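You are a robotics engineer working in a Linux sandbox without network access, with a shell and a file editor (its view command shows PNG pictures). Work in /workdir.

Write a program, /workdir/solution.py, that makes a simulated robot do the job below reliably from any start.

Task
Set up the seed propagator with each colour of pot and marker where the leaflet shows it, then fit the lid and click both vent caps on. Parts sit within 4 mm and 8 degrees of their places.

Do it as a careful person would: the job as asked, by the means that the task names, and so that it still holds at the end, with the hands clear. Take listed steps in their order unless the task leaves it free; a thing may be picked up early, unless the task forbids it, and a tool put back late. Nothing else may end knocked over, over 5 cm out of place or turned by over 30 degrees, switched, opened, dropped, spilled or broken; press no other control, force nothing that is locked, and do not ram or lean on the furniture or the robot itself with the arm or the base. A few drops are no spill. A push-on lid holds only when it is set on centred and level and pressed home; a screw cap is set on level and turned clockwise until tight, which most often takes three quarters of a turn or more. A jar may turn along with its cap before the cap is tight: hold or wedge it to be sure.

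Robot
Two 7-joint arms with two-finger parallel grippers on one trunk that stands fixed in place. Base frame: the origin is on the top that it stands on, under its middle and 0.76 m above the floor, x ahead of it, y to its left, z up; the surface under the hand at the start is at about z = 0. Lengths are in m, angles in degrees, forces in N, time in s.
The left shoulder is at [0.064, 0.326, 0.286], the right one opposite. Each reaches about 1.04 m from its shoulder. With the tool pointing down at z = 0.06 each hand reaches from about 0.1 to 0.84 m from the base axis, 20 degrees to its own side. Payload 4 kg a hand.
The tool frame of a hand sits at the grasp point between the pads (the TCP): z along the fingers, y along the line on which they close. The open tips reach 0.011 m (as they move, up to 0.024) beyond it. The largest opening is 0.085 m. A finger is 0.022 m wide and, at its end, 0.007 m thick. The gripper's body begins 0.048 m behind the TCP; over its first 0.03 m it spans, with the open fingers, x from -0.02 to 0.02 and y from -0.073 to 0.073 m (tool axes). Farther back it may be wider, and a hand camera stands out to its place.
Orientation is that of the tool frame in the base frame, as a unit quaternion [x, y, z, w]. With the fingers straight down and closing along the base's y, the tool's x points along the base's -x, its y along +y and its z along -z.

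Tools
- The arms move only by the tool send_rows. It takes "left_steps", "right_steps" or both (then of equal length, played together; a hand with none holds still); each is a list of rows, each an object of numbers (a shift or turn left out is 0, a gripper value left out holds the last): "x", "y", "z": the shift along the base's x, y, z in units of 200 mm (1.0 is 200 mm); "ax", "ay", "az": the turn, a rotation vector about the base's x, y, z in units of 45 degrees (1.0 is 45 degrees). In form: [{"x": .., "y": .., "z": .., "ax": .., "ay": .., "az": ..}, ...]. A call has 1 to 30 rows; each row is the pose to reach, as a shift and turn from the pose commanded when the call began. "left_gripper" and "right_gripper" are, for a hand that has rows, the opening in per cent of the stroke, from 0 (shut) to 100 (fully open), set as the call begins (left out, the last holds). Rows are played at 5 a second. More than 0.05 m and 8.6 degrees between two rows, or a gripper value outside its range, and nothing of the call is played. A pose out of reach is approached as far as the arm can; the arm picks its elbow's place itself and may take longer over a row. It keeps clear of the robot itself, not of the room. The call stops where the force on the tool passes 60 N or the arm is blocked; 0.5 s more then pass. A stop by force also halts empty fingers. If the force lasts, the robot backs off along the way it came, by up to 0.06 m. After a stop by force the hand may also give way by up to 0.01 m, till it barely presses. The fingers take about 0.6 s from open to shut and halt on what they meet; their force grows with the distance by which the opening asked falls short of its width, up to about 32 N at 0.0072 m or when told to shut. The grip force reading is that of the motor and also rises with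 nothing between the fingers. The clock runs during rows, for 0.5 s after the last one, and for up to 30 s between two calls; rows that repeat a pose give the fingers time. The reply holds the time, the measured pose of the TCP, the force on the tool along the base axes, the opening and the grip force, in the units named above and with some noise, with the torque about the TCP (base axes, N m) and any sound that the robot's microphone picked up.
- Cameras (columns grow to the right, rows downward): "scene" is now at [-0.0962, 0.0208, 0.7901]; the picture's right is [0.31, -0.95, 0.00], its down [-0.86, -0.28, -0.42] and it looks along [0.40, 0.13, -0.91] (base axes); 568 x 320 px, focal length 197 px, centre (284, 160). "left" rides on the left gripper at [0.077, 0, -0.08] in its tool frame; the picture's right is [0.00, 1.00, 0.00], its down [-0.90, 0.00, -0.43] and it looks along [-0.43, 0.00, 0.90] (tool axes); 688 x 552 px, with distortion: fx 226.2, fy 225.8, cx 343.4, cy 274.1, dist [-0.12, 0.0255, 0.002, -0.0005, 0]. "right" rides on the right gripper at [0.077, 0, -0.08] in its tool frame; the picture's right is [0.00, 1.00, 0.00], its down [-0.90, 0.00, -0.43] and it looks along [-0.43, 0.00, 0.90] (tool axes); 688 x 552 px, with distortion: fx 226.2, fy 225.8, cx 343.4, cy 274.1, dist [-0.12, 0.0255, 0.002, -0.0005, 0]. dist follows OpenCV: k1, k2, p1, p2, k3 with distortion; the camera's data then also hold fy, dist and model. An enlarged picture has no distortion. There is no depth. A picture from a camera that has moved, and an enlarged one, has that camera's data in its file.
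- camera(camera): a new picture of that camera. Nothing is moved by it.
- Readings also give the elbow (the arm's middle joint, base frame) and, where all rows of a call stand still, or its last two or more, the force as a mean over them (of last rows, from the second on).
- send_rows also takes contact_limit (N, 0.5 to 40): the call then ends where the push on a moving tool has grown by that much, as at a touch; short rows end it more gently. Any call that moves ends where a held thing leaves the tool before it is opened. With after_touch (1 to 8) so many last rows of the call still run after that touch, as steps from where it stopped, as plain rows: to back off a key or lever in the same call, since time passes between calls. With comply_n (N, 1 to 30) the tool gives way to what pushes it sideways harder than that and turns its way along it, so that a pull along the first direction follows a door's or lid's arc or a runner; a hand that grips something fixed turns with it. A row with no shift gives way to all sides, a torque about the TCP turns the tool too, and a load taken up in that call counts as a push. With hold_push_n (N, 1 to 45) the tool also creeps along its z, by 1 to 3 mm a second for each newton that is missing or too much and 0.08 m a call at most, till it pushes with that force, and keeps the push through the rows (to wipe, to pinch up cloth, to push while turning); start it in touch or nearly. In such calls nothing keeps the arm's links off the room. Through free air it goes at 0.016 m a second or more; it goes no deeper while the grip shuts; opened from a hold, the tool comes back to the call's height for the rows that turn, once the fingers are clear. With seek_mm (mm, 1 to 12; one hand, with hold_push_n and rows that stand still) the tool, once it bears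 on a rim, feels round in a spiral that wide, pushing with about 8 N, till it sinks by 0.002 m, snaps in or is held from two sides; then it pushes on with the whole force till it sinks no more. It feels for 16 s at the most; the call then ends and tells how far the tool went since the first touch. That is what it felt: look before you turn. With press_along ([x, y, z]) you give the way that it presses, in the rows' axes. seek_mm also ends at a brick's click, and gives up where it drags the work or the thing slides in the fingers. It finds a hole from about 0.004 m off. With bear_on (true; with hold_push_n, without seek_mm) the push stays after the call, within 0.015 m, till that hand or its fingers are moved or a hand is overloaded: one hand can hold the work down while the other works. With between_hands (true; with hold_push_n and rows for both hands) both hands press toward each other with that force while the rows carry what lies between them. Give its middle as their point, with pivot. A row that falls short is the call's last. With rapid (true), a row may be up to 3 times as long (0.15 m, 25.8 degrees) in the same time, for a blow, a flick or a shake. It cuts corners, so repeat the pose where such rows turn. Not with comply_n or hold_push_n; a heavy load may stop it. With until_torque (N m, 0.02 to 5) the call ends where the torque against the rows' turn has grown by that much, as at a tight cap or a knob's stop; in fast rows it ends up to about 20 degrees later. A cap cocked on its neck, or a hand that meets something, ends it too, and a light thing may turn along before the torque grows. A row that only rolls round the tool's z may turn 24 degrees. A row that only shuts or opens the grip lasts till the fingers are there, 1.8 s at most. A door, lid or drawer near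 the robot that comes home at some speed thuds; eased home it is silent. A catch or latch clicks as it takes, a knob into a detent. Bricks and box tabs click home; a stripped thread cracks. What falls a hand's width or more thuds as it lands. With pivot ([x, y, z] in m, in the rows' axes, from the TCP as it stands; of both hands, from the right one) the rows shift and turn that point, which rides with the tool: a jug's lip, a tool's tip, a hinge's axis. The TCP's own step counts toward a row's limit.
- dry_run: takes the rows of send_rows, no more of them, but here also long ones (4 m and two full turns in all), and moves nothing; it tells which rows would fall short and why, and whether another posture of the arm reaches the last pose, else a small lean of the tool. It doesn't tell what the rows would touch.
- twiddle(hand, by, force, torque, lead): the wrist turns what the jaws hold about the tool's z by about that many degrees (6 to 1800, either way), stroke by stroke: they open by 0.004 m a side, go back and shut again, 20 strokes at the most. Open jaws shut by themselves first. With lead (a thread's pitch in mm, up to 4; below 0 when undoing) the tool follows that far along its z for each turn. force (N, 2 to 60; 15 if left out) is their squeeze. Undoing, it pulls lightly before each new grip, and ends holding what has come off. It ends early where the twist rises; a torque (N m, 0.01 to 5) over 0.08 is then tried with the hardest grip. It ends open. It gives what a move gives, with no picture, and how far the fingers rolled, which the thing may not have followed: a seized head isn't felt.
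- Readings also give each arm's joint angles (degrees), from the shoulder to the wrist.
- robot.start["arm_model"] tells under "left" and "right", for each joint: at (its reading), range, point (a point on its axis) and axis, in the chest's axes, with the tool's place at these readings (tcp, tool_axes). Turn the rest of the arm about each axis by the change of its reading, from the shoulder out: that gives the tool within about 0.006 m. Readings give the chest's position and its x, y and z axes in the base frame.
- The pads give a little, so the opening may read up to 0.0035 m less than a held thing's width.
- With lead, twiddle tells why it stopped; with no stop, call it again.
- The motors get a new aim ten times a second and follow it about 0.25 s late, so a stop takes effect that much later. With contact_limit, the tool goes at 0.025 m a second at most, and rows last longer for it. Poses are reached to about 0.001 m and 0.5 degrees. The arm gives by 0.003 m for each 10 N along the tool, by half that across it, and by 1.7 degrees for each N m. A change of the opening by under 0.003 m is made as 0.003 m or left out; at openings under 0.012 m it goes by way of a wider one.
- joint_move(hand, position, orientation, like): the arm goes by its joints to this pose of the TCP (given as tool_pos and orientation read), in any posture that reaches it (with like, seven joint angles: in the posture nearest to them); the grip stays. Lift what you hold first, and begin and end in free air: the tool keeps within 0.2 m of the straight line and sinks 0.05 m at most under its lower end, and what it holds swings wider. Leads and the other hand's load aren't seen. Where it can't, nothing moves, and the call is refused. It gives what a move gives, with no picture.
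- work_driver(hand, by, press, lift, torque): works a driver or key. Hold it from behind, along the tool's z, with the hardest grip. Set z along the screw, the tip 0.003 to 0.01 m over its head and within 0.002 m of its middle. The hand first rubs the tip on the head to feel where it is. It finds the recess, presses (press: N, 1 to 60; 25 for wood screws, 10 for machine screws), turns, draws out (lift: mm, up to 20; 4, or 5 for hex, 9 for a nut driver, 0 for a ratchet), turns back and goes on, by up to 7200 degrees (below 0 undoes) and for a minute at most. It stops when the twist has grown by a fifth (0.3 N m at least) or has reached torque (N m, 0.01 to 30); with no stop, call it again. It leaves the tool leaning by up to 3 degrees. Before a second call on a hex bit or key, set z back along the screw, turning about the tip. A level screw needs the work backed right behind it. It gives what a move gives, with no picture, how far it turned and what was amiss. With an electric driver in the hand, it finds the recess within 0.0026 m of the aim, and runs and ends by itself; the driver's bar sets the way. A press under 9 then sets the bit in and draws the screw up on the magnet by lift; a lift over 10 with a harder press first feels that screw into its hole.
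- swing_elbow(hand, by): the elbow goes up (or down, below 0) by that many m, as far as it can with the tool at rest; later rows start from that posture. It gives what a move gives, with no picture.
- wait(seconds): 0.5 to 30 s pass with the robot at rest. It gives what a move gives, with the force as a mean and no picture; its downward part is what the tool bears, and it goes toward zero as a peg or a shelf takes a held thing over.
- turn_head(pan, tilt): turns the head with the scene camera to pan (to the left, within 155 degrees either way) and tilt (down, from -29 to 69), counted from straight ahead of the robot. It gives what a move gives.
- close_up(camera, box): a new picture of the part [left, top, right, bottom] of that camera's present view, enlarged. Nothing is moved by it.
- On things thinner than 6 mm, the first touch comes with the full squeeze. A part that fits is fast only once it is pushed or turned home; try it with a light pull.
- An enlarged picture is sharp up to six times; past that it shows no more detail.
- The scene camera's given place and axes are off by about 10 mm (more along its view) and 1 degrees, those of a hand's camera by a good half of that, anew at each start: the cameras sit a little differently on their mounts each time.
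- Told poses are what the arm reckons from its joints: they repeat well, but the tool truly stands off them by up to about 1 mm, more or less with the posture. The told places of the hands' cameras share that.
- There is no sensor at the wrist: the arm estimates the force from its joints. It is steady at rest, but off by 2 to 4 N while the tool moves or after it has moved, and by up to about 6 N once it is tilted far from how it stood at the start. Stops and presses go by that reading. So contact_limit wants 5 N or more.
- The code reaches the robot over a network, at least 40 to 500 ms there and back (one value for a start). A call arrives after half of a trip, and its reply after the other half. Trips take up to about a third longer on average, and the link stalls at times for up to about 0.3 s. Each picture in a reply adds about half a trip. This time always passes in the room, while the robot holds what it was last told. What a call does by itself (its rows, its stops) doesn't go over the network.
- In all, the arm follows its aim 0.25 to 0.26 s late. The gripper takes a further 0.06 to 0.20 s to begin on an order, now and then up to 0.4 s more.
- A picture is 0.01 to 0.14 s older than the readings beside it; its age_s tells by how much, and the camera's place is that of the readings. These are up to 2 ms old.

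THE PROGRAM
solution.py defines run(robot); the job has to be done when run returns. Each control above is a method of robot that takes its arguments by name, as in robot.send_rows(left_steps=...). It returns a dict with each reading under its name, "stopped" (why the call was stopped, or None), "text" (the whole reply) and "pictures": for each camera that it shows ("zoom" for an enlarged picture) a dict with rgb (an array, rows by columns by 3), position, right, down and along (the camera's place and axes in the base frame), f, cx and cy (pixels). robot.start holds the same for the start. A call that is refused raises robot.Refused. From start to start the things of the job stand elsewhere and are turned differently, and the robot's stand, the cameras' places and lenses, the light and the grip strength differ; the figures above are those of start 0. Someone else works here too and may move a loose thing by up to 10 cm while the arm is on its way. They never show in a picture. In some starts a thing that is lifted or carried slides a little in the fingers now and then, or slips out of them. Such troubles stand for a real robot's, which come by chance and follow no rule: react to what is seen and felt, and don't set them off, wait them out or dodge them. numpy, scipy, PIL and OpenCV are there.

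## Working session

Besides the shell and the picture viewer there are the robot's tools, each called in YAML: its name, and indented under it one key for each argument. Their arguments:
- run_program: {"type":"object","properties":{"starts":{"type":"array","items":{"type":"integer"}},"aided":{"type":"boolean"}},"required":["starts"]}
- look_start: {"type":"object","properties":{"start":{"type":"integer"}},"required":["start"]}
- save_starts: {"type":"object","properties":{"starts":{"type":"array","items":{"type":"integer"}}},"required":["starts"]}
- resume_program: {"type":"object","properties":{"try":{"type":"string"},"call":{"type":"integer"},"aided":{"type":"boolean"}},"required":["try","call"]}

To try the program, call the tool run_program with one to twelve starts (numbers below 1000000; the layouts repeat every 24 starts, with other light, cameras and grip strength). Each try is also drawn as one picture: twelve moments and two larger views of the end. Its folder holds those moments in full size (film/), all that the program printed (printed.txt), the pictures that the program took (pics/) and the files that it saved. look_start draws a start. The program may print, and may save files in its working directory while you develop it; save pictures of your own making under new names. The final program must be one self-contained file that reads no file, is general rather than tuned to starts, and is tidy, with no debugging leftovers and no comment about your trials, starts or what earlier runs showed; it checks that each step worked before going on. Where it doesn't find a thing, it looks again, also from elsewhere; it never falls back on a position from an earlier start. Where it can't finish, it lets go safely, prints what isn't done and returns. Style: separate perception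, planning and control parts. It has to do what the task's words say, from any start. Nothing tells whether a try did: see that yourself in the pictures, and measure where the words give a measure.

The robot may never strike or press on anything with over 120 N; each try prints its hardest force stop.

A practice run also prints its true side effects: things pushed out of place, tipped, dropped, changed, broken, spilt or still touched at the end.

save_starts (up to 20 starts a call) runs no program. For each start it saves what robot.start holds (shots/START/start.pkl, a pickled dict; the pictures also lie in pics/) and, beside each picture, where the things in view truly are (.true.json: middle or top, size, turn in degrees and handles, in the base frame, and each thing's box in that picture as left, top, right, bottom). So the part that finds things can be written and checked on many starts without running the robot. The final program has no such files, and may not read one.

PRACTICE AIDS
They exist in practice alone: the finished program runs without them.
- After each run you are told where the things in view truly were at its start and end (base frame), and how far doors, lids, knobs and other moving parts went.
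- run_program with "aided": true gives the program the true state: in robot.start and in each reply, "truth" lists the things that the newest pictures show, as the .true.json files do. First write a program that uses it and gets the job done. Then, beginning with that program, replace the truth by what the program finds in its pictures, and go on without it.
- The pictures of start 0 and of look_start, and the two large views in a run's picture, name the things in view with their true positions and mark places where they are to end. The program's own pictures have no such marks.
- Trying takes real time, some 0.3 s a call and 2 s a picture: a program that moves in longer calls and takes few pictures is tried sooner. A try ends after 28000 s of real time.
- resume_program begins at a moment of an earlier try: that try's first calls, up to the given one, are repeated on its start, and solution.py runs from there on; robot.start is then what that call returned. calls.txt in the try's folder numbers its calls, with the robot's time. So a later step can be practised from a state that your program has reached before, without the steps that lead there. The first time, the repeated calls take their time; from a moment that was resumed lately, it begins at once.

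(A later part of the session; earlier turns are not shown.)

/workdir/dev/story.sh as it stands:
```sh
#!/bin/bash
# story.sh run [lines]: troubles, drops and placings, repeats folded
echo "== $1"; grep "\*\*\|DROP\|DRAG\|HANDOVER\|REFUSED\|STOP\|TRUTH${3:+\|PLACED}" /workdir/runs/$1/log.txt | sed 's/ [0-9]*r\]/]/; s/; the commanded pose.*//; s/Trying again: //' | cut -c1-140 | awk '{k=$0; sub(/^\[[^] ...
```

run_program:
  starts: [122,123,126,130,132,134,137,140]
  aided: true

```text
start 122: the program ran to its end; ended at 996 s after 540 calls; force stops 0; side effects: none; picture: runs/015_start122/film.png
truly, at the start (base frame, m): propagator base middle [0.302, 0.081, 0.017], turned -85.0 degrees; yellow seed pot middle [0.329, 0.488, 0.037], turned -1.0 degrees; lettuce plant marker middle [0.396, 0.36, 0.05], turned -89.0 degrees; blue seed pot middle [0.207, 0.391, 0.037], turned 12.0 degrees; kale plant marker middle [0.394, 0.484, 0.05], turned -89.0 degrees; white seed pot middle [0.173, 0.502, 0.037], turned 90.0 degrees; leek plant marker middle [0.397, 0.298, 0.05], turned -89.0 degrees; red seed pot middle [0.292, 0.404, 0.037], turned 155.0 degrees; pea plant marker middle [0.395, 0.422, 0.05], turned -89.0 degrees; propagator lid middle [0.253, -0.208, 0.074], turned 81.0 degrees; vent cap middle [0.13, 0.149, 0.008], turned 7.0 degrees; vent cap middle [0.134, 0.267, 0.015], turned -73.0 degrees; cosmos drawer middle [0.603, 0.484, 0.376], slid to 0.0 (shut 0.0, open 0.1); marigold drawer middle [0.603, 0.341, 0.376], slid to 0.0 (shut 0.0, open 0.1); leaflet middle [0.553, 0.111, 0.133], turned -91.0 degrees; lid board middle [0.285, -0.185, 0.005], turned -90.0 degrees
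truly, at the end (base frame, m): propagator base middle [0.303, 0.081, 0.017], turned -85.0 degrees; yellow seed pot middle [0.372, 0.132, 0.043], turned -124.0 degrees; lettuce plant marker middle [0.323, 0.128, 0.056], turned -85.0 degrees; blue seed pot middle [0.381, 0.045, 0.043], turned -43.0 degrees; kale plant marker middle [0.332, 0.039, 0.056], turned -85.0 degrees; white seed pot middle [0.265, 0.122, 0.043], turned 65.0 degrees; leek plant marker middle [0.214, 0.117, 0.056], turned -85.0 degrees; red seed pot middle [0.273, 0.035, 0.043], turned 76.0 degrees; pea plant marker middle [0.225, 0.03, 0.056], turned -84.0 degrees; propagator lid middle [0.304, 0.082, 0.08], turned 95.0 degrees; vent cap middle [0.229, 0.075, 0.126], turned -121.0 degrees; vent cap middle [0.378, 0.089, 0.126], turned -145.0 degrees; yellow t-shirt middle [0.312, -0.465, 0.035], its own corners (two of the hem, then the upper outer ends) [[0.296, -0.511, 0.006], [0.3, -0.446, 0.005], [0.297, -0.379, 0.005], [0.351, -0.526, 0.005]], the middle of its top edge [0.314, -0.417, 0.036], 20% lying open; seed pot board middle [0.28, 0.393, 0.012], turned -89.0 degrees; ironing tub middle [0.3, -0.465, 0.035], turned -90.0 degrees; lid board middle [0.285, -0.185, 0.005], turned -90.0 degrees
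truly, parts that move: cosmos drawer slides from 0 (shut) to 100 (open) mm: 0 at the start, 0 to 0 on the way, 0 at the end; marigold drawer slides from 0 (shut) to 100 (open) mm: 0 at the start, 0 to 0 on the way, 0 at the end; fennel drawer slides from 0 (shut) to 100 (open) mm: 0 at the start, 0 to 0 on the way, 0 at the end; sorrel drawer slides from 0 (shut) to 100 (open) mm: 0 at the start, 0 to 0 on the way, 0 at the end
Done: pots, markers, lid and both vent caps are fitted.

start 123: the program ran to its end; ended at 1203 s after 615 calls; force stops 0; side effects: none; picture: runs/015_start123/film.png
truly, at the start (base frame, m): propagator base middle [0.293, 0.001, 0.017], turned -93.0 degrees; yellow seed pot middle [0.301, 0.438, 0.027], turned 174.0 degrees; lettuce plant marker middle [0.4, 0.234, 0.05], turned -90.0 degrees; blue seed pot middle [0.159, 0.427, 0.027], turned 153.0 degrees; kale plant marker middle [0.4, 0.358, 0.05], turned -90.0 degrees; white seed pot middle [0.415, 0.445, 0.027], turned -133.0 degrees; leek plant marker middle [0.4, 0.172, 0.05], turned -90.0 degrees; red seed pot middle [0.312, 0.238, 0.037], turned 82.0 degrees; pea plant marker middle [0.4, 0.296, 0.05], turned -90.0 degrees; propagator lid middle [0.257, -0.279, 0.074], turned 176.0 degrees; vent cap middle [0.121, 0.055, 0.008], turned 7.0 degrees; vent cap middle [0.189, 0.186, 0.018], turned -157.0 degrees; sorrel drawer middle [0.603, -0.045, 0.376], slid to 0.0 (shut 0.0, open 0.1); marigold drawer middle [0.603, 0.241, 0.376], slid to 0.0 (shut 0.0, open 0.1); fennel drawer middle [0.603, 0.098, 0.376], slid to 0.0 (shut 0.0, open 0.1); leaflet middle [0.565, -0.01, 0.133], turned -90.0 degrees
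truly, at the end (base frame, m): propagator base middle [0.293, 0.0, 0.017], turned -93.0 degrees; yellow seed pot middle [0.369, 0.04, 0.043], turned 174.0 degrees; lettuce plant marker middle [0.32, 0.043, 0.056], turned -93.0 degrees; blue seed pot middle [0.365, -0.047, 0.043], turned -166.0 degrees; kale plant marker middle [0.315, -0.045, 0.056], turned -93.0 degrees; white seed pot middle [0.262, 0.046, 0.043], turned 65.0 degrees; leek plant marker middle [0.212, 0.049, 0.056], turned -94.0 degrees; red seed pot middle [0.256, -0.041, 0.043], turned -4.0 degrees; pea plant marker middle [0.208, -0.039, 0.056], turned -93.0 degrees; propagator lid middle [0.294, -0.001, 0.08], turned -93.0 degrees; vent cap middle [0.369, -0.005, 0.126], turned 117.0 degrees; vent cap middle [0.219, 0.004, 0.126], turned -79.0 degrees; cosmos drawer middle [0.603, 0.384, 0.376], slid to 0.0 (shut 0.0, open 0.1); marigold drawer middle [0.603, 0.241, 0.376], slid to 0.0 (shut 0.0, open 0.1); lid board middle [0.3, -0.263, 0.005], turned -90.0 degrees; seed pot board middle [0.285, 0.265, 0.012], turned -90.0 degrees
truly, parts that move: sorrel drawer slides from 0 (shut) to 100 (open) mm: 0 at the start, 0 to 0 on the way, 0 at the end; marigold drawer slides from 0 (shut) to 100 (open) mm: 0 at the start, 0 to 0 on the way, 0 at the end; fennel drawer slides from 0 (shut) to 100 (open) mm: 0 at the start, 0 to 0 on the way, 0 at the end; cosmos drawer slides from 0 (shut) to 100 (open) mm: 0 at the start, 0 to 0 on the way, 0 at the end
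Done: pots, markers, lid and both vent caps are fitted.

start 126: the program ran to its end; ended at 1157 s after 746 calls; force stops 0; side effects: none; picture: runs/015_start126/film.png
truly, at the start (base frame, m): propagator base middle [0.32, -0.111, 0.017], turned -88.0 degrees; yellow seed pot middle [0.274, 0.35, 0.027], turned -121.0 degrees; lettuce plant marker middle [0.4, 0.134, 0.05], turned -90.0 degrees; blue seed pot middle [0.171, 0.334, 0.027], turned -119.0 degrees; kale plant marker middle [0.4, 0.258, 0.05], turned -90.0 degrees; white seed pot middle [0.17, 0.12, 0.037], turned 5.0 degrees; leek plant marker middle [0.4, 0.072, 0.05], turned -90.0 degrees; red seed pot middle [0.293, 0.118, 0.037], turned 26.0 degrees; pea plant marker middle [0.4, 0.196, 0.05], turned -90.0 degrees; propagator lid middle [0.294, -0.38, 0.074], turned -88.0 degrees; vent cap middle [0.127, -0.055, 0.008], turned -63.0 degrees; vent cap middle [0.196, 0.039, 0.018], turned 75.0 degrees; sorrel drawer middle [0.603, -0.145, 0.376], slid to 0.0 (shut 0.0, open 0.1); marigold drawer middle [0.603, 0.141, 0.376], slid to 0.0 (shut 0.0, open 0.1); fennel drawer middle [0.603, -0.002, 0.376], slid to 0.0 (shut 0.0, open 0.1); cosmos drawer middle [0.603, 0.284, 0.376], slid to 0.0 (shut 0.0, open 0.1)
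truly, at the end (base frame, m): propagator base middle [0.321, -0.111, 0.017], turned -88.0 degrees; yellow seed pot middle [0.393, -0.064, 0.043], turned 151.0 degrees; lettuce plant marker middle [0.344, -0.066, 0.056], turned -88.0 degrees; blue seed pot middle [0.396, -0.153, 0.043], turned 87.0 degrees; kale plant marker middle [0.347, -0.155, 0.056], turned 92.0 degrees; white seed pot middle [0.285, -0.068, 0.043], turned -24.0 degrees; leek plant marker middle [0.236, -0.07, 0.056], turned -88.0 degrees; red seed pot middle [0.289, -0.157, 0.043], turned 43.0 degrees; pea plant marker middle [0.239, -0.158, 0.056], turned 92.0 degrees; propagator lid middle [0.322, -0.11, 0.08], turned -88.0 degrees; vent cap middle [0.397, -0.107, 0.126], turned 168.0 degrees; vent cap middle [0.247, -0.113, 0.126], turned 47.0 degrees; cosmos drawer middle [0.603, 0.284, 0.376], slid to 0.0 (shut 0.0, open 0.1); lid board middle [0.294, -0.38, 0.005], turned -88.0 degrees; sorrel drawer middle [0.603, -0.145, 0.376], slid to 0.0 (shut 0.0, open 0.1); marigold drawer middle [0.603, 0.141, 0.376], slid to 0.0 (shut 0.0, open 0.1)
truly, parts that move: sorrel drawer slides from 0 (shut) to 100 (open) mm: 0 at the start, 0 to 0 on the way, 0 at the end; marigold drawer slides from 0 (shut) to 100 (open) mm: 0 at the start, 0 to 0 on the way, 0 at the end; fennel drawer slides from 0 (shut) to 100 (open) mm: 0 at the start, 0 to 0 on the way, 0 at the end; cosmos drawer slides from 0 (shut) to 100 (open) mm: 0 at the start, 0 to 0 on the way, 0 at the end
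Done: pots, markers, lid and both vent caps are fitted.

start 130: the program ran to its end; ended at 1105 s after 541 calls; force stops 0; side effects: none; picture: runs/015_start130/film.png
truly, at the start (base frame, m): propagator base middle [0.291, -0.008, 0.017], turned -94.0 degrees; yellow seed pot middle [0.241, 0.422, 0.027], turned -74.0 degrees; lettuce plant marker middle [0.4, 0.234, 0.05], turned -90.0 degrees; blue seed pot middle [0.483, 0.37, 0.027], turned 106.0 degrees; kale plant marker middle [0.4, 0.358, 0.05], turned -90.0 degrees; white seed pot middle [0.487, 0.254, 0.027], turned -22.0 degrees; leek plant marker middle [0.4, 0.172, 0.05], turned -90.0 degrees; red seed pot middle [0.322, 0.271, 0.037], turned -173.0 degrees; pea plant marker middle [0.4, 0.296, 0.05], turned -90.0 degrees; propagator lid middle [0.3, -0.278, 0.074], turned -11.0 degrees; vent cap middle [0.117, 0.058, 0.008], turned -35.0 degrees; vent cap middle [0.256, 0.191, 0.018], turned -66.0 degrees; sorrel drawer middle [0.603, -0.045, 0.376], slid to 0.0 (shut 0.0, open 0.1); leaflet middle [0.558, -0.022, 0.133], turned -92.0 degrees; fennel drawer middle [0.603, 0.098, 0.376], slid to 0.0 (shut 0.0, open 0.1); cosmos drawer middle [0.603, 0.384, 0.376], slid to 0.0 (shut 0.0, open 0.1)
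truly, at the end (base frame, m): propagator base middle [0.292, -0.008, 0.017], turned -94.0 degrees; yellow seed pot middle [0.369, 0.031, 0.043], turned -79.0 degrees; lettuce plant marker middle [0.317, 0.034, 0.056], turned -94.0 degrees; blue seed pot middle [0.363, -0.057, 0.043], turned 13.0 degrees; kale plant marker middle [0.314, -0.053, 0.056], turned 86.0 degrees; white seed pot middle [0.261, 0.038, 0.043], turned -116.0 degrees; leek plant marker middle [0.214, 0.041, 0.056], turned -94.0 degrees; red seed pot middle [0.255, -0.05, 0.043], turned 96.0 degrees; pea plant marker middle [0.206, -0.047, 0.056], turned -94.0 degrees; propagator lid middle [0.293, -0.007, 0.08], turned 86.0 degrees; vent cap middle [0.367, -0.012, 0.126], turned -34.0 degrees; vent cap middle [0.218, -0.002, 0.126], turned -70.0 degrees; lid board middle [0.28, -0.279, 0.005], turned -87.0 degrees; seed pot board middle [0.285, 0.265, 0.012], turned -90.0 degrees; fennel drawer middle [0.603, 0.098, 0.376], slid to 0.0 (shut 0.0, open 0.1); yellow t-shirt middle [0.312, -0.565, 0.035], its own corners (two of the hem, then the upper outer ends) [[0.296, -0.611, 0.006], [0.3, -0.546, 0.005], [0.297, -0.479, 0.005], [0.351, -0.626, 0.005]], the middle of its top edge [0.314, -0.517, 0.036], 20% lying open
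truly, parts that move: sorrel drawer slides from 0 (shut) to 100 (open) mm: 0 at the start, 0 to 0 on the way, 0 at the end; fennel drawer slides from 0 (shut) to 100 (open) mm: 0 at the start, 0 to 0 on the way, 0 at the end; cosmos drawer slides from 0 (shut) to 100 (open) mm: 0 at the start, 0 to 0 on the way, 0 at the end; marigold drawer slides from 0 (shut) to 100 (open) mm: 0 at the start, 0 to 0 on the way, 0 at the end
Done: pots, markers, lid and both vent caps are fitted.

start 132: the program ran to its end; ended at 1901 s after 997 calls; force stops 0; side effects: none; picture: runs/015_start132/film.png
truly, at the start (base frame, m): propagator base middle [0.254, -0.095, 0.017], turned -89.0 degrees; yellow seed pot middle [0.255, 0.279, 0.037], turned -118.0 degrees; lettuce plant marker middle [0.411, 0.127, 0.05], turned -91.0 degrees; blue seed pot middle [0.15, 0.239, 0.037], turned -113.0 degrees; kale plant marker middle [0.413, 0.251, 0.05], turned -91.0 degrees; white seed pot middle [0.125, 0.108, 0.032], turned -113.0 degrees; leek plant marker middle [0.409, 0.065, 0.05], turned -91.0 degrees; red seed pot middle [0.326, 0.15, 0.037], turned -91.0 degrees; pea plant marker middle [0.412, 0.189, 0.05], turned -91.0 degrees; propagator lid middle [0.261, -0.411, 0.074], turned -86.0 degrees; vent cap middle [0.279, 0.072, 0.018], turned 7.0 degrees; vent cap middle [0.229, -0.249, 0.015], turned 107.0 degrees; marigold drawer middle [0.603, 0.141, 0.376], slid to 0.0 (shut 0.0, open 0.1); fennel drawer middle [0.603, -0.002, 0.376], slid to 0.0 (shut 0.0, open 0.1); cosmos drawer middle [0.603, 0.284, 0.376], slid to 0.0 (shut 0.0, open 0.1); sorrel drawer middle [0.603, -0.145, 0.376], slid to 0.0 (shut 0.0, open 0.1)
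truly, at the end (base frame, m): propagator base middle [0.253, -0.095, 0.017], turned -89.0 degrees; yellow seed pot middle [0.326, -0.05, 0.043], turned -102.0 degrees; lettuce plant marker middle [0.276, -0.05, 0.056], turned -89.0 degrees; blue seed pot middle [0.329, -0.137, 0.043], turned -133.0 degrees; kale plant marker middle [0.28, -0.138, 0.056], turned -89.0 degrees; white seed pot middle [0.218, -0.052, 0.043], turned -143.0 degrees; leek plant marker middle [0.17, -0.054, 0.056], turned -89.0 degrees; red seed pot middle [0.22, -0.14, 0.043], turned -120.0 degrees; pea plant marker middle [0.172, -0.142, 0.056], turned -89.0 degrees; propagator lid middle [0.252, -0.094, 0.08], turned -89.0 degrees; vent cap middle [0.177, -0.096, 0.126], turned 19.0 degrees; vent cap middle [0.347, -0.101, 0.131], turned 17.0 degrees; seed pot board middle [0.296, 0.16, 0.012], turned -91.0 degrees; lid board middle [0.283, -0.385, 0.005], turned -86.0 degrees; sorrel drawer middle [0.603, -0.145, 0.376], slid to 0.0 (shut 0.0, open 0.1); leaflet middle [0.565, -0.11, 0.133], turned -90.0 degrees
truly, parts that move: marigold drawer slides from 0 (shut) to 100 (open) mm: 0 at the start, 0 to 0 on the way, 0 at the end; fennel drawer slides from 0 (shut) to 100 (open) mm: 0 at the start, 0 to 0 on the way, 0 at the end; cosmos drawer slides from 0 (shut) to 100 (open) mm: 0 at the start, 0 to 0 on the way, 0 at the end; sorrel drawer slides from 0 (shut) to 100 (open) mm: 0 at the start, 0 to 0 on the way, 0 at the end
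TIME LIMIT

start 134: the program ran to its end; ended at 995 s after 554 calls; force stops 0; side effects: none; picture: runs/015_start134/film.png
truly, at the start (base frame, m): propagator base middle [0.274, -0.113, 0.017], turned 97.0 degrees; yellow seed pot middle [0.321, 0.357, 0.027], turned -39.0 degrees; lettuce plant marker middle [0.376, 0.13, 0.05], turned -91.0 degrees; blue seed pot middle [0.093, 0.129, 0.033], turned -107.0 degrees; kale plant marker middle [0.379, 0.254, 0.05], turned -91.0 degrees; white seed pot middle [0.175, 0.282, 0.037], turned 70.0 degrees; leek plant marker middle [0.374, 0.068, 0.05], turned -91.0 degrees; red seed pot middle [0.28, 0.174, 0.037], turned 60.0 degrees; pea plant marker middle [0.377, 0.192, 0.05], turned -91.0 degrees; propagator lid middle [0.282, -0.367, 0.074], turned 95.0 degrees; vent cap middle [0.281, 0.048, 0.018], turned 5.0 degrees; vent cap middle [0.215, 0.078, 0.018], turned 168.0 degrees; marigold drawer middle [0.603, 0.141, 0.376], slid to 0.0 (shut 0.0, open 0.1); sorrel drawer middle [0.603, -0.145, 0.376], slid to 0.0 (shut 0.0, open 0.1); leaflet middle [0.562, -0.14, 0.133], turned -91.0 degrees; seed pot board middle [0.262, 0.164, 0.012], turned -91.0 degrees
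truly, at the end (base frame, m): propagator base middle [0.274, -0.113, 0.017], turned 97.0 degrees; yellow seed pot middle [0.207, -0.166, 0.043], turned -33.0 degrees; lettuce plant marker middle [0.256, -0.16, 0.056], turned -82.0 degrees; blue seed pot middle [0.195, -0.079, 0.043], turned -98.0 degrees; kale plant marker middle [0.244, -0.072, 0.056], turned 97.0 degrees; white seed pot middle [0.313, -0.152, 0.043], turned 77.0 degrees; leek plant marker middle [0.363, -0.145, 0.056], turned 97.0 degrees; red seed pot middle [0.302, -0.064, 0.043], turned 22.0 degrees; pea plant marker middle [0.351, -0.058, 0.056], turned -82.0 degrees; propagator lid middle [0.273, -0.112, 0.08], turned 97.0 degrees; vent cap middle [0.199, -0.121, 0.126], turned -22.0 degrees; vent cap middle [0.348, -0.102, 0.126], turned 151.0 degrees; cosmos drawer middle [0.603, 0.284, 0.376], slid to 0.0 (shut 0.0, open 0.1); lid board middle [0.285, -0.385, 0.005], turned -90.0 degrees; sorrel drawer middle [0.603, -0.145, 0.376], slid to 0.0 (shut 0.0, open 0.1); marigold drawer middle [0.603, 0.141, 0.376], slid to 0.0 (shut 0.0, open 0.1)
truly, parts that move: marigold drawer slides from 0 (shut) to 100 (open) mm: 0 at the start, 0 to 0 on the way, 0 at the end; sorrel drawer slides from 0 (shut) to 100 (open) mm: 0 at the start, 0 to 0 on the way, 0 at the end; cosmos drawer slides from 0 (shut) to 100 (open) mm: 0 at the start, 0 to 0 on the way, 0 at the end; fennel drawer slides from 0 (shut) to 100 (open) mm: 0 at the start, 0 to 0 on the way, 0 at the end
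Done: pots, markers, lid and both vent caps are fitted.

start 137: the program ran to its end; ended at 1902 s after 982 calls; force stops 0; side effects: none; picture: runs/015_start137/film.png
truly, at the start (base frame, m): propagator base middle [0.291, -0.026, 0.017], turned -94.0 degrees; yellow seed pot middle [0.324, 0.457, 0.027], turned 110.0 degrees; lettuce plant marker middle [0.413, 0.233, 0.05], turned -88.0 degrees; blue seed pot middle [0.229, 0.419, 0.027], turned 21.0 degrees; kale plant marker middle [0.408, 0.357, 0.05], turned -88.0 degrees; white seed pot middle [0.181, 0.251, 0.037], turned 165.0 degrees; leek plant marker middle [0.415, 0.171, 0.05], turned -88.0 degrees; red seed pot middle [0.303, 0.206, 0.037], turned -45.0 degrees; pea plant marker middle [0.41, 0.295, 0.05], turned -88.0 degrees; propagator lid middle [0.285, -0.285, 0.074], turned -90.0 degrees; vent cap middle [0.155, 0.131, 0.015], turned -62.0 degrees; vent cap middle [0.225, 0.12, 0.015], turned -5.0 degrees; marigold drawer middle [0.603, 0.241, 0.376], slid to 0.0 (shut 0.0, open 0.1); sorrel drawer middle [0.603, -0.045, 0.376], slid to 0.0 (shut 0.0, open 0.1); cosmos drawer middle [0.603, 0.384, 0.376], slid to 0.0 (shut 0.0, open 0.1); fennel drawer middle [0.603, 0.098, 0.376], slid to 0.0 (shut 0.0, open 0.1)
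truly, at the end (base frame, m): propagator base middle [0.291, -0.033, 0.017], turned -94.0 degrees; yellow seed pot middle [0.369, 0.006, 0.043], turned -32.0 degrees; lettuce plant marker middle [0.32, 0.013, 0.056], turned -94.0 degrees; blue seed pot middle [0.362, -0.082, 0.043], turned 13.0 degrees; kale plant marker middle [0.293, -0.058, 0.018], turned -10.0 degrees; white seed pot middle [0.26, 0.013, 0.043], turned 116.0 degrees; leek plant marker middle [0.212, 0.017, 0.056], turned -94.0 degrees; red seed pot middle [0.254, -0.074, 0.043], turned 125.0 degrees; pea plant marker middle [0.206, -0.071, 0.056], turned -95.0 degrees; propagator lid middle [0.292, -0.033, 0.08], turned 86.0 degrees; vent cap middle [0.367, -0.039, 0.127], turned 169.0 degrees; vent cap middle [0.225, 0.12, 0.015], turned -5.0 degrees; cosmos drawer middle [0.603, 0.384, 0.376], slid to 0.0 (shut 0.0, open 0.1); seed pot board middle [0.296, 0.26, 0.012], turned -88.0 degrees; marigold drawer middle [0.603, 0.241, 0.376], slid to 0.0 (shut 0.0, open 0.1); lid board middle [0.285, -0.285, 0.005], turned -90.0 degrees
truly, parts that move: marigold drawer slides from 0 (shut) to 100 (open) mm: 0 at the start, 0 to 0 on the way, 0 at the end; sorrel drawer slides from 0 (shut) to 100 (open) mm: 0 at the start, 0 to 0 on the way, 0 at the end; cosmos drawer slides from 0 (shut) to 100 (open) mm: 0 at the start, 0 to 0 on the way, 0 at the end; fennel drawer slides from 0 (shut) to 100 (open) mm: 0 at the start, 0 to 0 on the way, 0 at the end
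The blue marker does not sit right.
Putting off the blue marker.
Putting off the blue marker.
Putting off the blue marker.
TIME LIMIT

start 140: the program ran to its end; ended at 1176 s after 652 calls; force stops 0; side effects: none; picture: runs/015_start140/film.png
truly, at the start (base frame, m): propagator base middle [0.31, -0.096, 0.017], turned 86.0 degrees; yellow seed pot middle [0.287, 0.339, 0.027], turned -41.0 degrees; lettuce plant marker middle [0.402, 0.14, 0.05], turned -91.0 degrees; blue seed pot middle [0.12, 0.223, 0.032], turned 20.0 degrees; kale plant marker middle [0.403, 0.264, 0.05], turned -91.0 degrees; white seed pot middle [0.218, 0.253, 0.037], turned -91.0 degrees; leek plant marker middle [0.401, 0.078, 0.05], turned -91.0 degrees; red seed pot middle [0.247, 0.163, 0.037], turned 153.0 degrees; pea plant marker middle [0.402, 0.202, 0.05], turned -91.0 degrees; propagator lid middle [0.236, -0.38, 0.074], turned 0.0 degrees; vent cap middle [0.135, 0.021, 0.008], turned -123.0 degrees; vent cap middle [0.142, 0.091, 0.018], turned 103.0 degrees; fennel drawer middle [0.603, -0.002, 0.376], slid to 0.0 (shut 0.0, open 0.1); sorrel drawer middle [0.603, -0.145, 0.376], slid to 0.0 (shut 0.0, open 0.1); leaflet middle [0.565, -0.11, 0.133], turned -90.0 degrees; cosmos drawer middle [0.603, 0.284, 0.376], slid to 0.0 (shut 0.0, open 0.1)
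truly, at the end (base frame, m): propagator base middle [0.31, -0.096, 0.017], turned 86.0 degrees; yellow seed pot middle [0.234, -0.135, 0.043], turned -45.0 degrees; lettuce plant marker middle [0.28, -0.137, 0.056], turned -94.0 degrees; blue seed pot middle [0.239, -0.047, 0.043], turned 45.0 degrees; kale plant marker middle [0.288, -0.05, 0.056], turned -94.0 degrees; white seed pot middle [0.341, -0.142, 0.043], turned -110.0 degrees; leek plant marker middle [0.39, -0.145, 0.056], turned -94.0 degrees; red seed pot middle [0.347, -0.054, 0.043], turned 104.0 degrees; pea plant marker middle [0.395, -0.057, 0.056], turned 86.0 degrees; propagator lid middle [0.31, -0.095, 0.08], turned -94.0 degrees; vent cap middle [0.235, -0.09, 0.126], turned -127.0 degrees; vent cap middle [0.385, -0.101, 0.126], turned -55.0 degrees; cosmos drawer middle [0.603, 0.284, 0.376], slid to 0.0 (shut 0.0, open 0.1); lid board middle [0.287, -0.369, 0.005], turned -85.0 degrees; sorrel drawer middle [0.603, -0.145, 0.376], slid to 0.0 (shut 0.0, open 0.1); marigold drawer middle [0.603, 0.141, 0.376], slid to 0.0 (shut 0.0, open 0.1)
truly, parts that move: fennel drawer slides from 0 (shut) to 100 (open) mm: 0 at the start, 0 to 0 on the way, 0 at the end; sorrel drawer slides from 0 (shut) to 100 (open) mm: 0 at the start, 0 to 0 on the way, 0 at the end; cosmos drawer slides from 0 (shut) to 100 (open) mm: 0 at the start, 0 to 0 on the way, 0 at the end; marigold drawer slides from 0 (shut) to 100 (open) mm: 0 at the start, 0 to 0 on the way, 0 at the end
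Done: pots, markers, lid and both vent caps are fitted.
```

```bash
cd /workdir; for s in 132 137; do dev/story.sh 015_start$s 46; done
```

```text
== 015_start132
[166 320s]   DROP blue pot [191.8 208.9 118.6] 0.10
[168 323s] ** the blue pot has slipped from the fingers.
[173 335s] DRAG blue pot [182.4 198.8  37. ] tilt 0 ('right', array([-60.6,  35. ]), 15, 16)
[180 373s]   TRUTH moved blue pot [0.181, 0.201, 0.037] -> [0.129, 0.233, 0.032] 19
[181 374s] ** dragged for the test.
[198 416s] ** the blue pot is not where it was.
[206 428s] ** the blue pot has moved.
[234 471s] ** the white pot is not where it was.
[283 546s] ** the yellow marker is not where it was.
[435 784s]   DROP lid [ 299.9 -438.   188.7] 1.15
[436 785s]   TRUTH moved yellow t-shirt [0.312, -0.665, 0.035] -> [0.314, -0.671, 0.035] None
[437 786s] ** the lid has slipped from the fingers.
[439 789s]   TRUTH moved ironing tub [0.3, -0.665, 0.035] -> [0.302, -0.67, 0.035] 0
[556 985s]   DROP vent cap 2 [ 339.2 -100.7  163.2] 1.94
[558 988s] ** the vent cap 2 has slipped from the fingers.
[710 1287s] ** not found: vent cap 2.
      x2
[997 1901s] ** TIME LIMIT
== 015_start137
[169 296s]   DROP red pot [289.4  28.3 123.3] 0.67
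[171 299s] ** the red pot has slipped from the fingers.
[176 312s] DRAG red pot [374.8 113.7  31.9] tilt 166 ('right', array([-70.,   0.]), 0, 9)
[183 338s]   TRUTH moved red pot [0.373, 0.113, 0.033] -> [0.303, 0.11, 0.034] 172
[184 340s] ** dragged for the test.
[199 367s] HANDOVER red pot from left to w56 l0 cost 32
[275 498s]   STOP joint_move stopped (left hand): the held thing left the tool
[275 498s] ** the blue marker has slipped from the fingers.
[292 524s] HANDOVER blue marker from right to w38 l0 cost 28
[394 698s]   DROP lid [ 316.8 -187.6  179.9] 0.41
[395 700s]   TRUTH moved blue marker [0.312, -0.073, 0.056] -> [0.293, -0.052, 0.018] 90
[396 702s] ** the lid has slipped from the fingers.
[453 786s] ** The blue marker does not sit right.
[460 796s] DRAG blue marker [303.3   3.8  16.6] tilt 91 None
[460 796s] ** there was no way to get hold of the blue marker for its place.
[505 890s] ** the fingers met something on the way to the blue marker.
[552 996s] DRAG blue marker [300.5   3.1  21.6] tilt 90 None
[552 996s] ** there was no way to get hold of the blue marker for its place.
[597 1084s] DRAG blue marker [291.1 -52.7  19.9] tilt 90 None
[597 1084s] ** there was no way to get hold of the blue marker for its place.
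[604 1106s] DRAG blue marker [293.7 -52.4  18.7] tilt 89 ('left', array([ 6. , 10.4]), 30, 345)
[613 1128s] ** there was no way to get hold of the blue marker for its place.
[619 1137s] DRAG blue marker [293.1 -52.4  20.1] tilt 90 ('left', array([ 6. , 10.4]), 30, 345)
[630 1161s] ** there was no way to get hold of the blue marker for its place.
[649 1195s] DRAG blue marker [293.7 -54.   15.5] tilt 90 None
[649 1195s] ** there was no way to get hold of the blue marker for its place.
[659 1216s] DRAG blue marker [293.2 -54.6  16.2] tilt 77 ('left', array([ -0., -70.]), 0, 250)
[667 1242s]   TRUTH moved base [0.29, -0.026, 0.017] -> [0.291, -0.033, 0.017] 0
[667 1242s]   TRUTH moved yellow pot [0.368, 0.012, 0.043] -> [0.368, 0.006, 0.043] 0
[667 1242s]   TRUTH moved yellow marker [0.319, 0.016, 0.056] -> [0.319, 0.01, 0.056] 0
[667 1242s]   TRUTH moved blue pot [0.36, -0.076, 0.043] -> [0.361, -0.082, 0.043] 0
[667 1242s]   TRUTH moved blue marker [0.292, -0.052, 0.018] -> [0.293, -0.058, 0.018] 90
[667 1242s]   TRUTH moved white pot [0.259, 0.02, 0.043] -> [0.26, 0.013, 0.043] 0
[667 1242s]   TRUTH moved white marker [0.211, 0.024, 0.056] -> [0.211, 0.015, 0.056] 2
[667 1242s]   TRUTH moved red pot [0.253, -0.067, 0.043] -> [0.253, -0.075, 0.043] 0
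[667 1242s]   TRUTH moved red marker [0.205, -0.061, 0.056] -> [0.205, -0.072, 0.056] 1
[668 1243s] ** there was no way to get hold of the blue marker for its place.
[668 1243s] ** Putting off the blue marker.
[690 1295s] ** the fingers met something on the way to the blue marker.
      x3
[753 1425s] ** the blue marker is not where it was.
[753 1425s] DRAG blue marker [293.8 -57.7  14.3] tilt 88 None
[753 1425s] ** there was no way to get hold of the blue marker for its place.
[773 1472s] ** the fingers met something on the way to the blue marker.
[788 1502s] DRAG blue marker [292.3 -59.9  16.3] tilt 90 None
[788 1502s] ** there was no way to get hold of the blue marker for its place.
```

```bash
cd /workdir && for s in 122 123 126 130 134 140; do dev/story.sh 015_start$s 22 | cut -c1-120 | grep -v "slipped\|for the test\|Done"; done
```

```text
== 015_start122
[157 296s]   DROP red pot [347.3 229.3 115.1] 0.51
[164 310s] DRAG red pot [274.  234.2  26.7] tilt 0 ('left', array([ 0., 70.]), 15, 14)
[171 346s]   TRUTH moved red pot [0.274, 0.234, 0.027] -> [0.272, 0.253, 0.034] 44
[171 346s]   TRUTH moved board 1 [0.28, 0.389, 0.012] -> [0.28, 0.393, 0.012] 0
[336 618s]   DROP lid [303.7  65.1 185.2] 1.94
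[431 778s]   DROP vent cap 1 [134.2 146.4 129.3] 1.03
[440 796s] DRAG vent cap 1 [59.4 87.4  8.1] tilt 180 ('right', array([ 14. , -24.2]), 15, 33)
[474 882s] HANDOVER vent cap 1 from right to w38 l30 cost 94
== 015_start123
[132 260s]   DROP white pot [414.3 443.7 118.2] 0.02
[139 272s] DRAG white pot [420.3 445.6  27.1] tilt 0 ('left', array([24. , 41.6]), 0, 15)
[146 311s]   TRUTH moved white pot [0.419, 0.446, 0.027] -> [0.442, 0.485, 0.027] 0
[192 398s]   STOP send_rows stopped in row 3 (left hand): the held thing left the tool
[372 714s]   DROP lid [ 294.2 -209.3  172.4] 0.29
[439 847s] ** the lid does not go down into its place.
      x3
[505 970s]   DROP vent cap 1 [212.6  97.6 153.3] 1.50
[513 988s] DRAG vent cap 1 [212.7 127.3  16.8] tilt 158 ('left', array([24.2, 14. ]), 45, 27)
[540 1056s] HANDOVER vent cap 1 from right to w38 l-15 cost 85
== 015_start126
[127 226s] ** the blue pot is not where it was.
[276 428s] ** the blue marker does not stay lined up with its place.
      x5
[470 671s]   DROP red marker [ 238.4 -158.1  157.4] 1.08
[491 706s] DRAG red marker [ 237.4 -160.7   53.8] tilt 0 ('left', array([-35. ,  60.6]), 15, 11)
[498 730s]   TRUTH moved red marker [0.239, -0.159, 0.056] -> [0.241, -0.155, 0.056] 7
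[553 812s]   DROP lid [ 318.3 -334.6  178.8] 0.20
[666 984s]   DROP vent cap 2 [127.  -54.4 101.3] 0.05
[678 1011s] DRAG vent cap 2 [116.6 -45.5   8.1] tilt 0 ('right', array([ 0., 70.]), 15, 58)
== 015_start130
[145 293s]   TRUTH moved red pot [0.322, 0.271, 0.037] -> [0.341, 0.352, 0.037] 0
[148 297s] ** the red pot has moved.
[214 428s]   DROP blue marker [335.6 297.2 184.5] 1.76
[222 442s] DRAG blue marker [357.5 344.5   7.1] tilt 90 ('left', array([-35. ,  60.6]), 15, 15)
[230 476s]   TRUTH moved blue marker [0.355, 0.345, 0.012] -> [0.321, 0.401, 0.01] 102
[248 507s] HANDOVER blue marker from left to w38 l-15 cost 29
[349 704s]   DROP lid [309.2 -53.1 177.2] 0.84
[350 705s]   TRUTH moved yellow marker [0.32, 0.034, 0.056] -> [0.316, 0.034, 0.056] 6
[440 888s]   DROP vent cap 1 [256.4 191.1 126.5] 0.95
[448 905s] DRAG vent cap 1 [255.3 191.1  18.9] tilt 0 ('right', array([ 0., 28.]), 15, 12)
== 015_start134
[226 410s] ** the blue marker is not where it was.
[238 429s]   DROP blue marker [299.9 -14.4 139. ] 1.80
[259 467s] DRAG blue marker [362.  -80.7  22.4] tilt 100 ('right', array([10.4,  6. ]), 15, 26)
[266 488s]   TRUTH moved blue marker [0.363, -0.08, 0.024] -> [0.371, -0.075, 0.024] 100
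[284 517s] ** the blue marker cannot be made out in the hand.
[285 517s] HANDOVER blue marker from left to w38 l-30 cost 43
[319 582s] ** the white marker is not where it was.
[390 692s] ** the lid is not where it was.
[401 708s]   DROP lid [ 292.7 -348.1  177.9] 0.09
[488 849s]   DROP vent cap 2 [217.4  77.8 101.6] 0.09
[498 867s] DRAG vent cap 2 [216.5  83.9  18. ] tilt 0 ('right', array([ 0., 28.]), 0, 10)
== 015_start140
[175 301s] ** the yellow marker is not where it was.
[206 351s] ** the blue marker is not where it was.
[218 368s]   DROP blue marker [342.9 193.6 149.8] 1.12
[226 378s] DRAG blue marker [344.3 194.9  47.1] tilt 0 ('left', array([-60.6,  35. ]), 15, 14)
[233 406s]   TRUTH moved blue marker [0.344, 0.193, 0.05] -> [0.374, 0.18, 0.021] 76
[233 406s]   TRUTH moved red marker [0.402, 0.202, 0.05] -> [0.4, 0.206, 0.05] 9
[234 409s]   TRUTH moved blue marker [0.374, 0.18, 0.021] -> [0.358, 0.188, 0.011] 90
[234 409s]   TRUTH moved white marker [0.401, 0.078, 0.05] -> [0.394, 0.091, 0.05] 0
[234 409s]   TRUTH moved red marker [0.4, 0.206, 0.05] -> [0.385, 0.219, 0.05] 9
[234 409s]   TRUTH moved board 1 [0.287, 0.172, 0.012] -> [0.275, 0.179, 0.012] 0
[254 447s]   TRUTH moved red marker [0.389, 0.219, 0.05] -> [0.384, 0.224, 0.03] 90
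[255 447s] HANDOVER blue marker from right to w38 l-15 cost 43
[288 503s] ** the white marker is not where it was.
[319 548s] ** the red marker is not where it was.
[366 646s] DRAG red marker [386.1 225.7  28. ] tilt 91 ('left', array([-70.,   0.]), 0, 11)
[375 678s]   TRUTH moved red marker [0.384, 0.225, 0.03] -> [0.375, 0.223, 0.012] 90
[376 680s] ** there was no way to get hold of the red marker for its place.
[394 707s] HANDOVER red marker from left to w38 l0 cost 25
[454 802s]   DROP lid [ 319.8 -130.6  180.8] 0.91
```

```bash
cd /workdir && for s in 122 123 126 130 132 134 137 140; do echo -n "$s: "; grep "spot board" runs/015_start$s/log.txt | grep -v MISS | sed 's/.*spot//; s/tilt.*//' | tr '\n' ' '; echo; done; awk '{k=substr($1,2)+0; if(k>=255 && k<300)print}' runs/015_start126/log.txt | cut -c1-175 | head -30; echo; awk '{k=substr($1,2)+0; if(k>=420 && k<490)print}' runs/015_start123/log.txt | cut -c1-175 | head -44
```

```text
122: 
123:  board 1 err [-0.2 -0.8 -8. ]   board 2 err [-0.2 -0.8 -8. ]  
126:  board 1 err [-0.6 -1.3 -8.5]   board 2 err [-0.6 -1.3 -8.4]  
130:  board 1 err [ 0.  -1.3 -8.1]   board 2 err [ 0.  -1.4 -8.2]  
132:  board 2 err [-3.2  2.7 -7.5]   board 1 err [-1.2  0.1 -8.1]  
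134:  board 1 err [ 1.7  1.9 -8.8]   board 2 err [ 1.7  2.  -8.7]  
137:  board 1 err [-0.3 -1.8 -8.2]   board 2 err [-0.3 -1.8 -8.2]  
140:  board 1 err [-0.6  1.8 -8. ]   board 2 err [-0.6  1.8 -7.9]  
[255 408s 492r]   held q0.94 t0.93 n98 fits 1 change [-0.2  2.2  0.6  2.9  0.2  0.3] err [-0.8  0.3 -0.1] tilt 2.7/3 yaw 92.2/-88.0
[256 408s 493r]   locate base True q0.95 t0.93 n356 err [ 0.1 -0.1  0.5] tilt 0.0/0 yaw -87.9/-88.0
[259 412s 498r]   held q0.88 t0.78 n98 fits 1 change [ 0.4 -2.   0.3 -1.9 -0.2 -0.2] err [-0.2 -0.3 -0.4] tilt 2.0/0 yaw 92.0/-88.0
[263 415s 502r]   held q0.93 t0.93 n98 fits 1 change [-0.3  2.2  0.4  2.   0.2  0.2] err [-0.1  0.5 -0.4] tilt 2.0/2 yaw 92.2/-88.0
[264 415s 503r]   locate base True q0.96 t0.93 n362 err [ 0.1 -0.2  0.7] tilt 0.0/0 yaw -87.9/-88.0
[267 420s 508r]   held q0.96 t0.92 n86 fits 1 change [ 0.4 -2.2 -0.4 -2.1 -0.4 -0.5] err [ 0.5  0.7 -0.6] tilt 2.2/0 yaw 91.8/-88.0
[271 423s 513r]   held q0.95 t0.94 n98 fits 1 change [-0.5  1.8  0.3  2.   0.4  0.3] err [-0.2 -0.2 -0.3] tilt 1.9/2 yaw 92.6/-87.0
[272 423s 514r]   locate base True q0.96 t0.93 n361 err [ 0.3 -0.2  0.6] tilt 0.0/0 yaw -87.9/-88.0
[275 427s 520r]   held q0.91 t0.76 n98 fits 1 change [-0.1 -1.7 -0.3 -1.8 -0.  -0.2] err [0.3 0.4 0. ] tilt 2.0/0 yaw 91.9/-88.0
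[276 428s 521r] ** Trying again: the blue marker does not stay lined up with its place.
[279 430s 525r]   held q0.95 t0.94 n98 fits 1 change [0.3 2.  0.2 1.8 0.  0.2] err [-0.2  0.3  0.2] tilt 1.7/2 yaw 92.1/-88.0
[280 430s 526r]   locate base True q0.95 t0.93 n361 err [-0.2  0.   0.4] tilt 0.0/0 yaw -87.9/-88.0
[283 434s 531r]   held q0.94 t0.87 n87 fits 1 change [-0.1 -2.1 -0.1 -2.1 -0.1 -0.2] err [ 0.3 -0.  -0.6] tilt 2.3/0 yaw 91.9/-88.0
[287 437s 536r]   held q0.94 t0.94 n98 fits 1 change [-0.1  1.8  0.8  2.1  0.2  0.2] err [-0.7 -0.2 -0.5] tilt 2.2/2 yaw 92.1/-88.0
[288 437s 537r]   locate base True q0.96 t0.93 n358 err [ 0.  -0.   0.5] tilt 0.0/0 yaw -87.9/-88.0
[291 442s 543r]   held q0.85 t0.79 n98 fits 1 change [ 0.1 -1.7 -0.8 -1.9 -0.3 -0.3] err [-0.1 -0.4 -0.7] tilt 1.9/0 yaw 92.0/-88.0
[295 445s 548r]   held q0.93 t0.91 n98 fits 1 change [-0.4  1.9  0.2  1.9  0.3  0.3] err [-0.3  0.   0.1] tilt 1.7/2 yaw 92.2/-88.0
[296 445s 549r]   locate base True q0.96 t0.93 n352 err [ 0.3 -0.2  0.4] tilt 0.0/0 yaw -87.9/-88.0
[299 449s 555r]   held q0.91 t0.78 n98 fits 1 change [ 0.3 -2.1  0.1 -1.9 -0.2 -0.2] err [ 0.3  0.3 -0.8] tilt 1.8/0 yaw 92.1/-88.0

[421 810s 916r]   locate lid True q0.90 t0.77 n244 err [-1.8  0.6 -0.8] tilt 0.0/0 yaw -4.1/176.0
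[422 812s 917r]   seize right lean 30 tool tilt 30 open 15.9 N 22.7
[426 818s 924r]   held q0.88 t0.65 n220 fits 2 change [ 1.   0.4 -3.3 -0.2 -0.2  0.1] err [-2.   0.4 -0.8] tilt 0.1/0 yaw 87.3/-93.0
[430 827s 934r]   locate base True q0.81 t0.73 n344 err [-0.3 -1.   0.8] tilt 0.0/0 yaw -93.6/-93.0
[434 837s 944r]   held q0.89 t0.74 n230 fits 1 change [-0.1 -0.5 -0.4  0.   0.1  0.1] err [-1.7  0.2 -0.6] tilt 0.4/0 yaw 86.3/-94.0
[435 838s 945r]   near [ 0.7 -1.1 14.3 -0.3  0.1 -0.1]
[437 843s 951r]   push 10 {'rows': 8} [ 0.8 -0.8  4.9 -0.2 -0.1 -0.1] [-0.5, 0.3, 7.4]
[438 845s 955r]   push 22  [ 0.9 -1.1  4.9 -0.3 -0.1 -0.1] [-1.6, -2.1, 19.0]
[439 847s 957r] ** Trying again: the lid does not go down into its place.
[442 849s 961r]   held q0.87 t0.67 n207 fits 1 change [ 0.7 -5.2 -0.6 -2.5 -0.3  0.4] err [-0.9  0.2 -0.3] tilt 2.1/2 yaw 86.7/-94.0
[445 853s 968r]   locate base True q0.80 t0.72 n349 err [-0.  -0.6 -0.2] tilt 0.0/0 yaw -93.7/-93.0
[449 863s 980r]   held q0.90 t0.76 n205 fits 1 change [-0.2 -0.3  0.   0.2 -0.   0. ] err [-1.8  0.4 -0.4] tilt 0.3/0 yaw 86.2/-94.0
[450 865s 981r]   near [-0.3 -0.8 14.3  0.1  0.  -0.1]
[452 869s 988r]   push 10 {'rows': 8} [ 1.3 -0.9  5.2 -0.4 -0.4  0.4] [-3.1, -2.0, 8.4]
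[453 871s 992r]   push 22  [ 1.7 -1.   5.  -0.5 -0.5  0.3] [-3.6, -3.6, 17.1]
[454 873s 995r] ** Trying again: the lid does not go down into its place.
[460 886s 1012r]   held q0.88 t0.72 n204 fits 1 change [-2.2 -7.4  0.2 -2.3  0.3  0.2] err [-0.8  0.5 -0.9] tilt 2.3/2 yaw -93.7/86.0
[463 890s 1018r]   locate base True q0.75 t0.68 n346 err [-0.3 -0.8 -0.3] tilt 0.0/0 yaw -93.7/-93.0
[467 900s 1030r]   held q0.89 t0.74 n205 fits 1 change [ 0.   0.   0.4 -0.1 -0.  -0.4] err [-0.9  0.6 -0.4] tilt 0.1/0 yaw -93.9/86.0
[468 901s 1031r]   near [ 0.1  0.4 14.1  0.1 -0.  -0.3]
[470 906s 1039r]   push 10 {'rows': 8} [-1.6 -0.2  4.9 -0.1  0.3  0.2] [-3.9, 0.7, 7.0]
[471 908s 1043r]   push 22  [-1.9 -0.8  4.8 -0.4  0.4  0.3] [-4.9, -1.2, 18.7]
[472 910s 1046r] ** Trying again: the lid does not go down into its place.
[478 923s 1063r]   held q0.89 t0.70 n202 fits 2 change [ 1.   2.2 -2.7  0.3  0.  -0.8] err [-1.3  0.1 -0.1] tilt 0.3/0 yaw 85.6/-95.0
[481 927s 1069r]   locate base True q0.80 t0.71 n334 err [-1.4 -1.5  0.3] tilt 0.0/0 yaw -93.5/-93.0
[485 936s 1079r]   held q0.89 t0.75 n203 fits 1 change [ 0.6  0.1 -0.4  0.  -0.1  0.2] err [-1.8  0.4 -0.2] tilt 0.3/0 yaw 86.6/-94.0
[486 938s 1081r]   near [ 0.1 -0.1 14.5  0.   0.4 -0. ]
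[488 943s 1087r]   push 10 {'rows': 8} [ 0.4 -0.5 -0.5 -0.2  0.1  0.2] [0.3, 1.2, 8.4]
[489 945s 1091r]   push 22  [ 0.7 -1.  -0.6 -0.4 -0.1  0.1] [-0.9, -1.2, 19.7]
```

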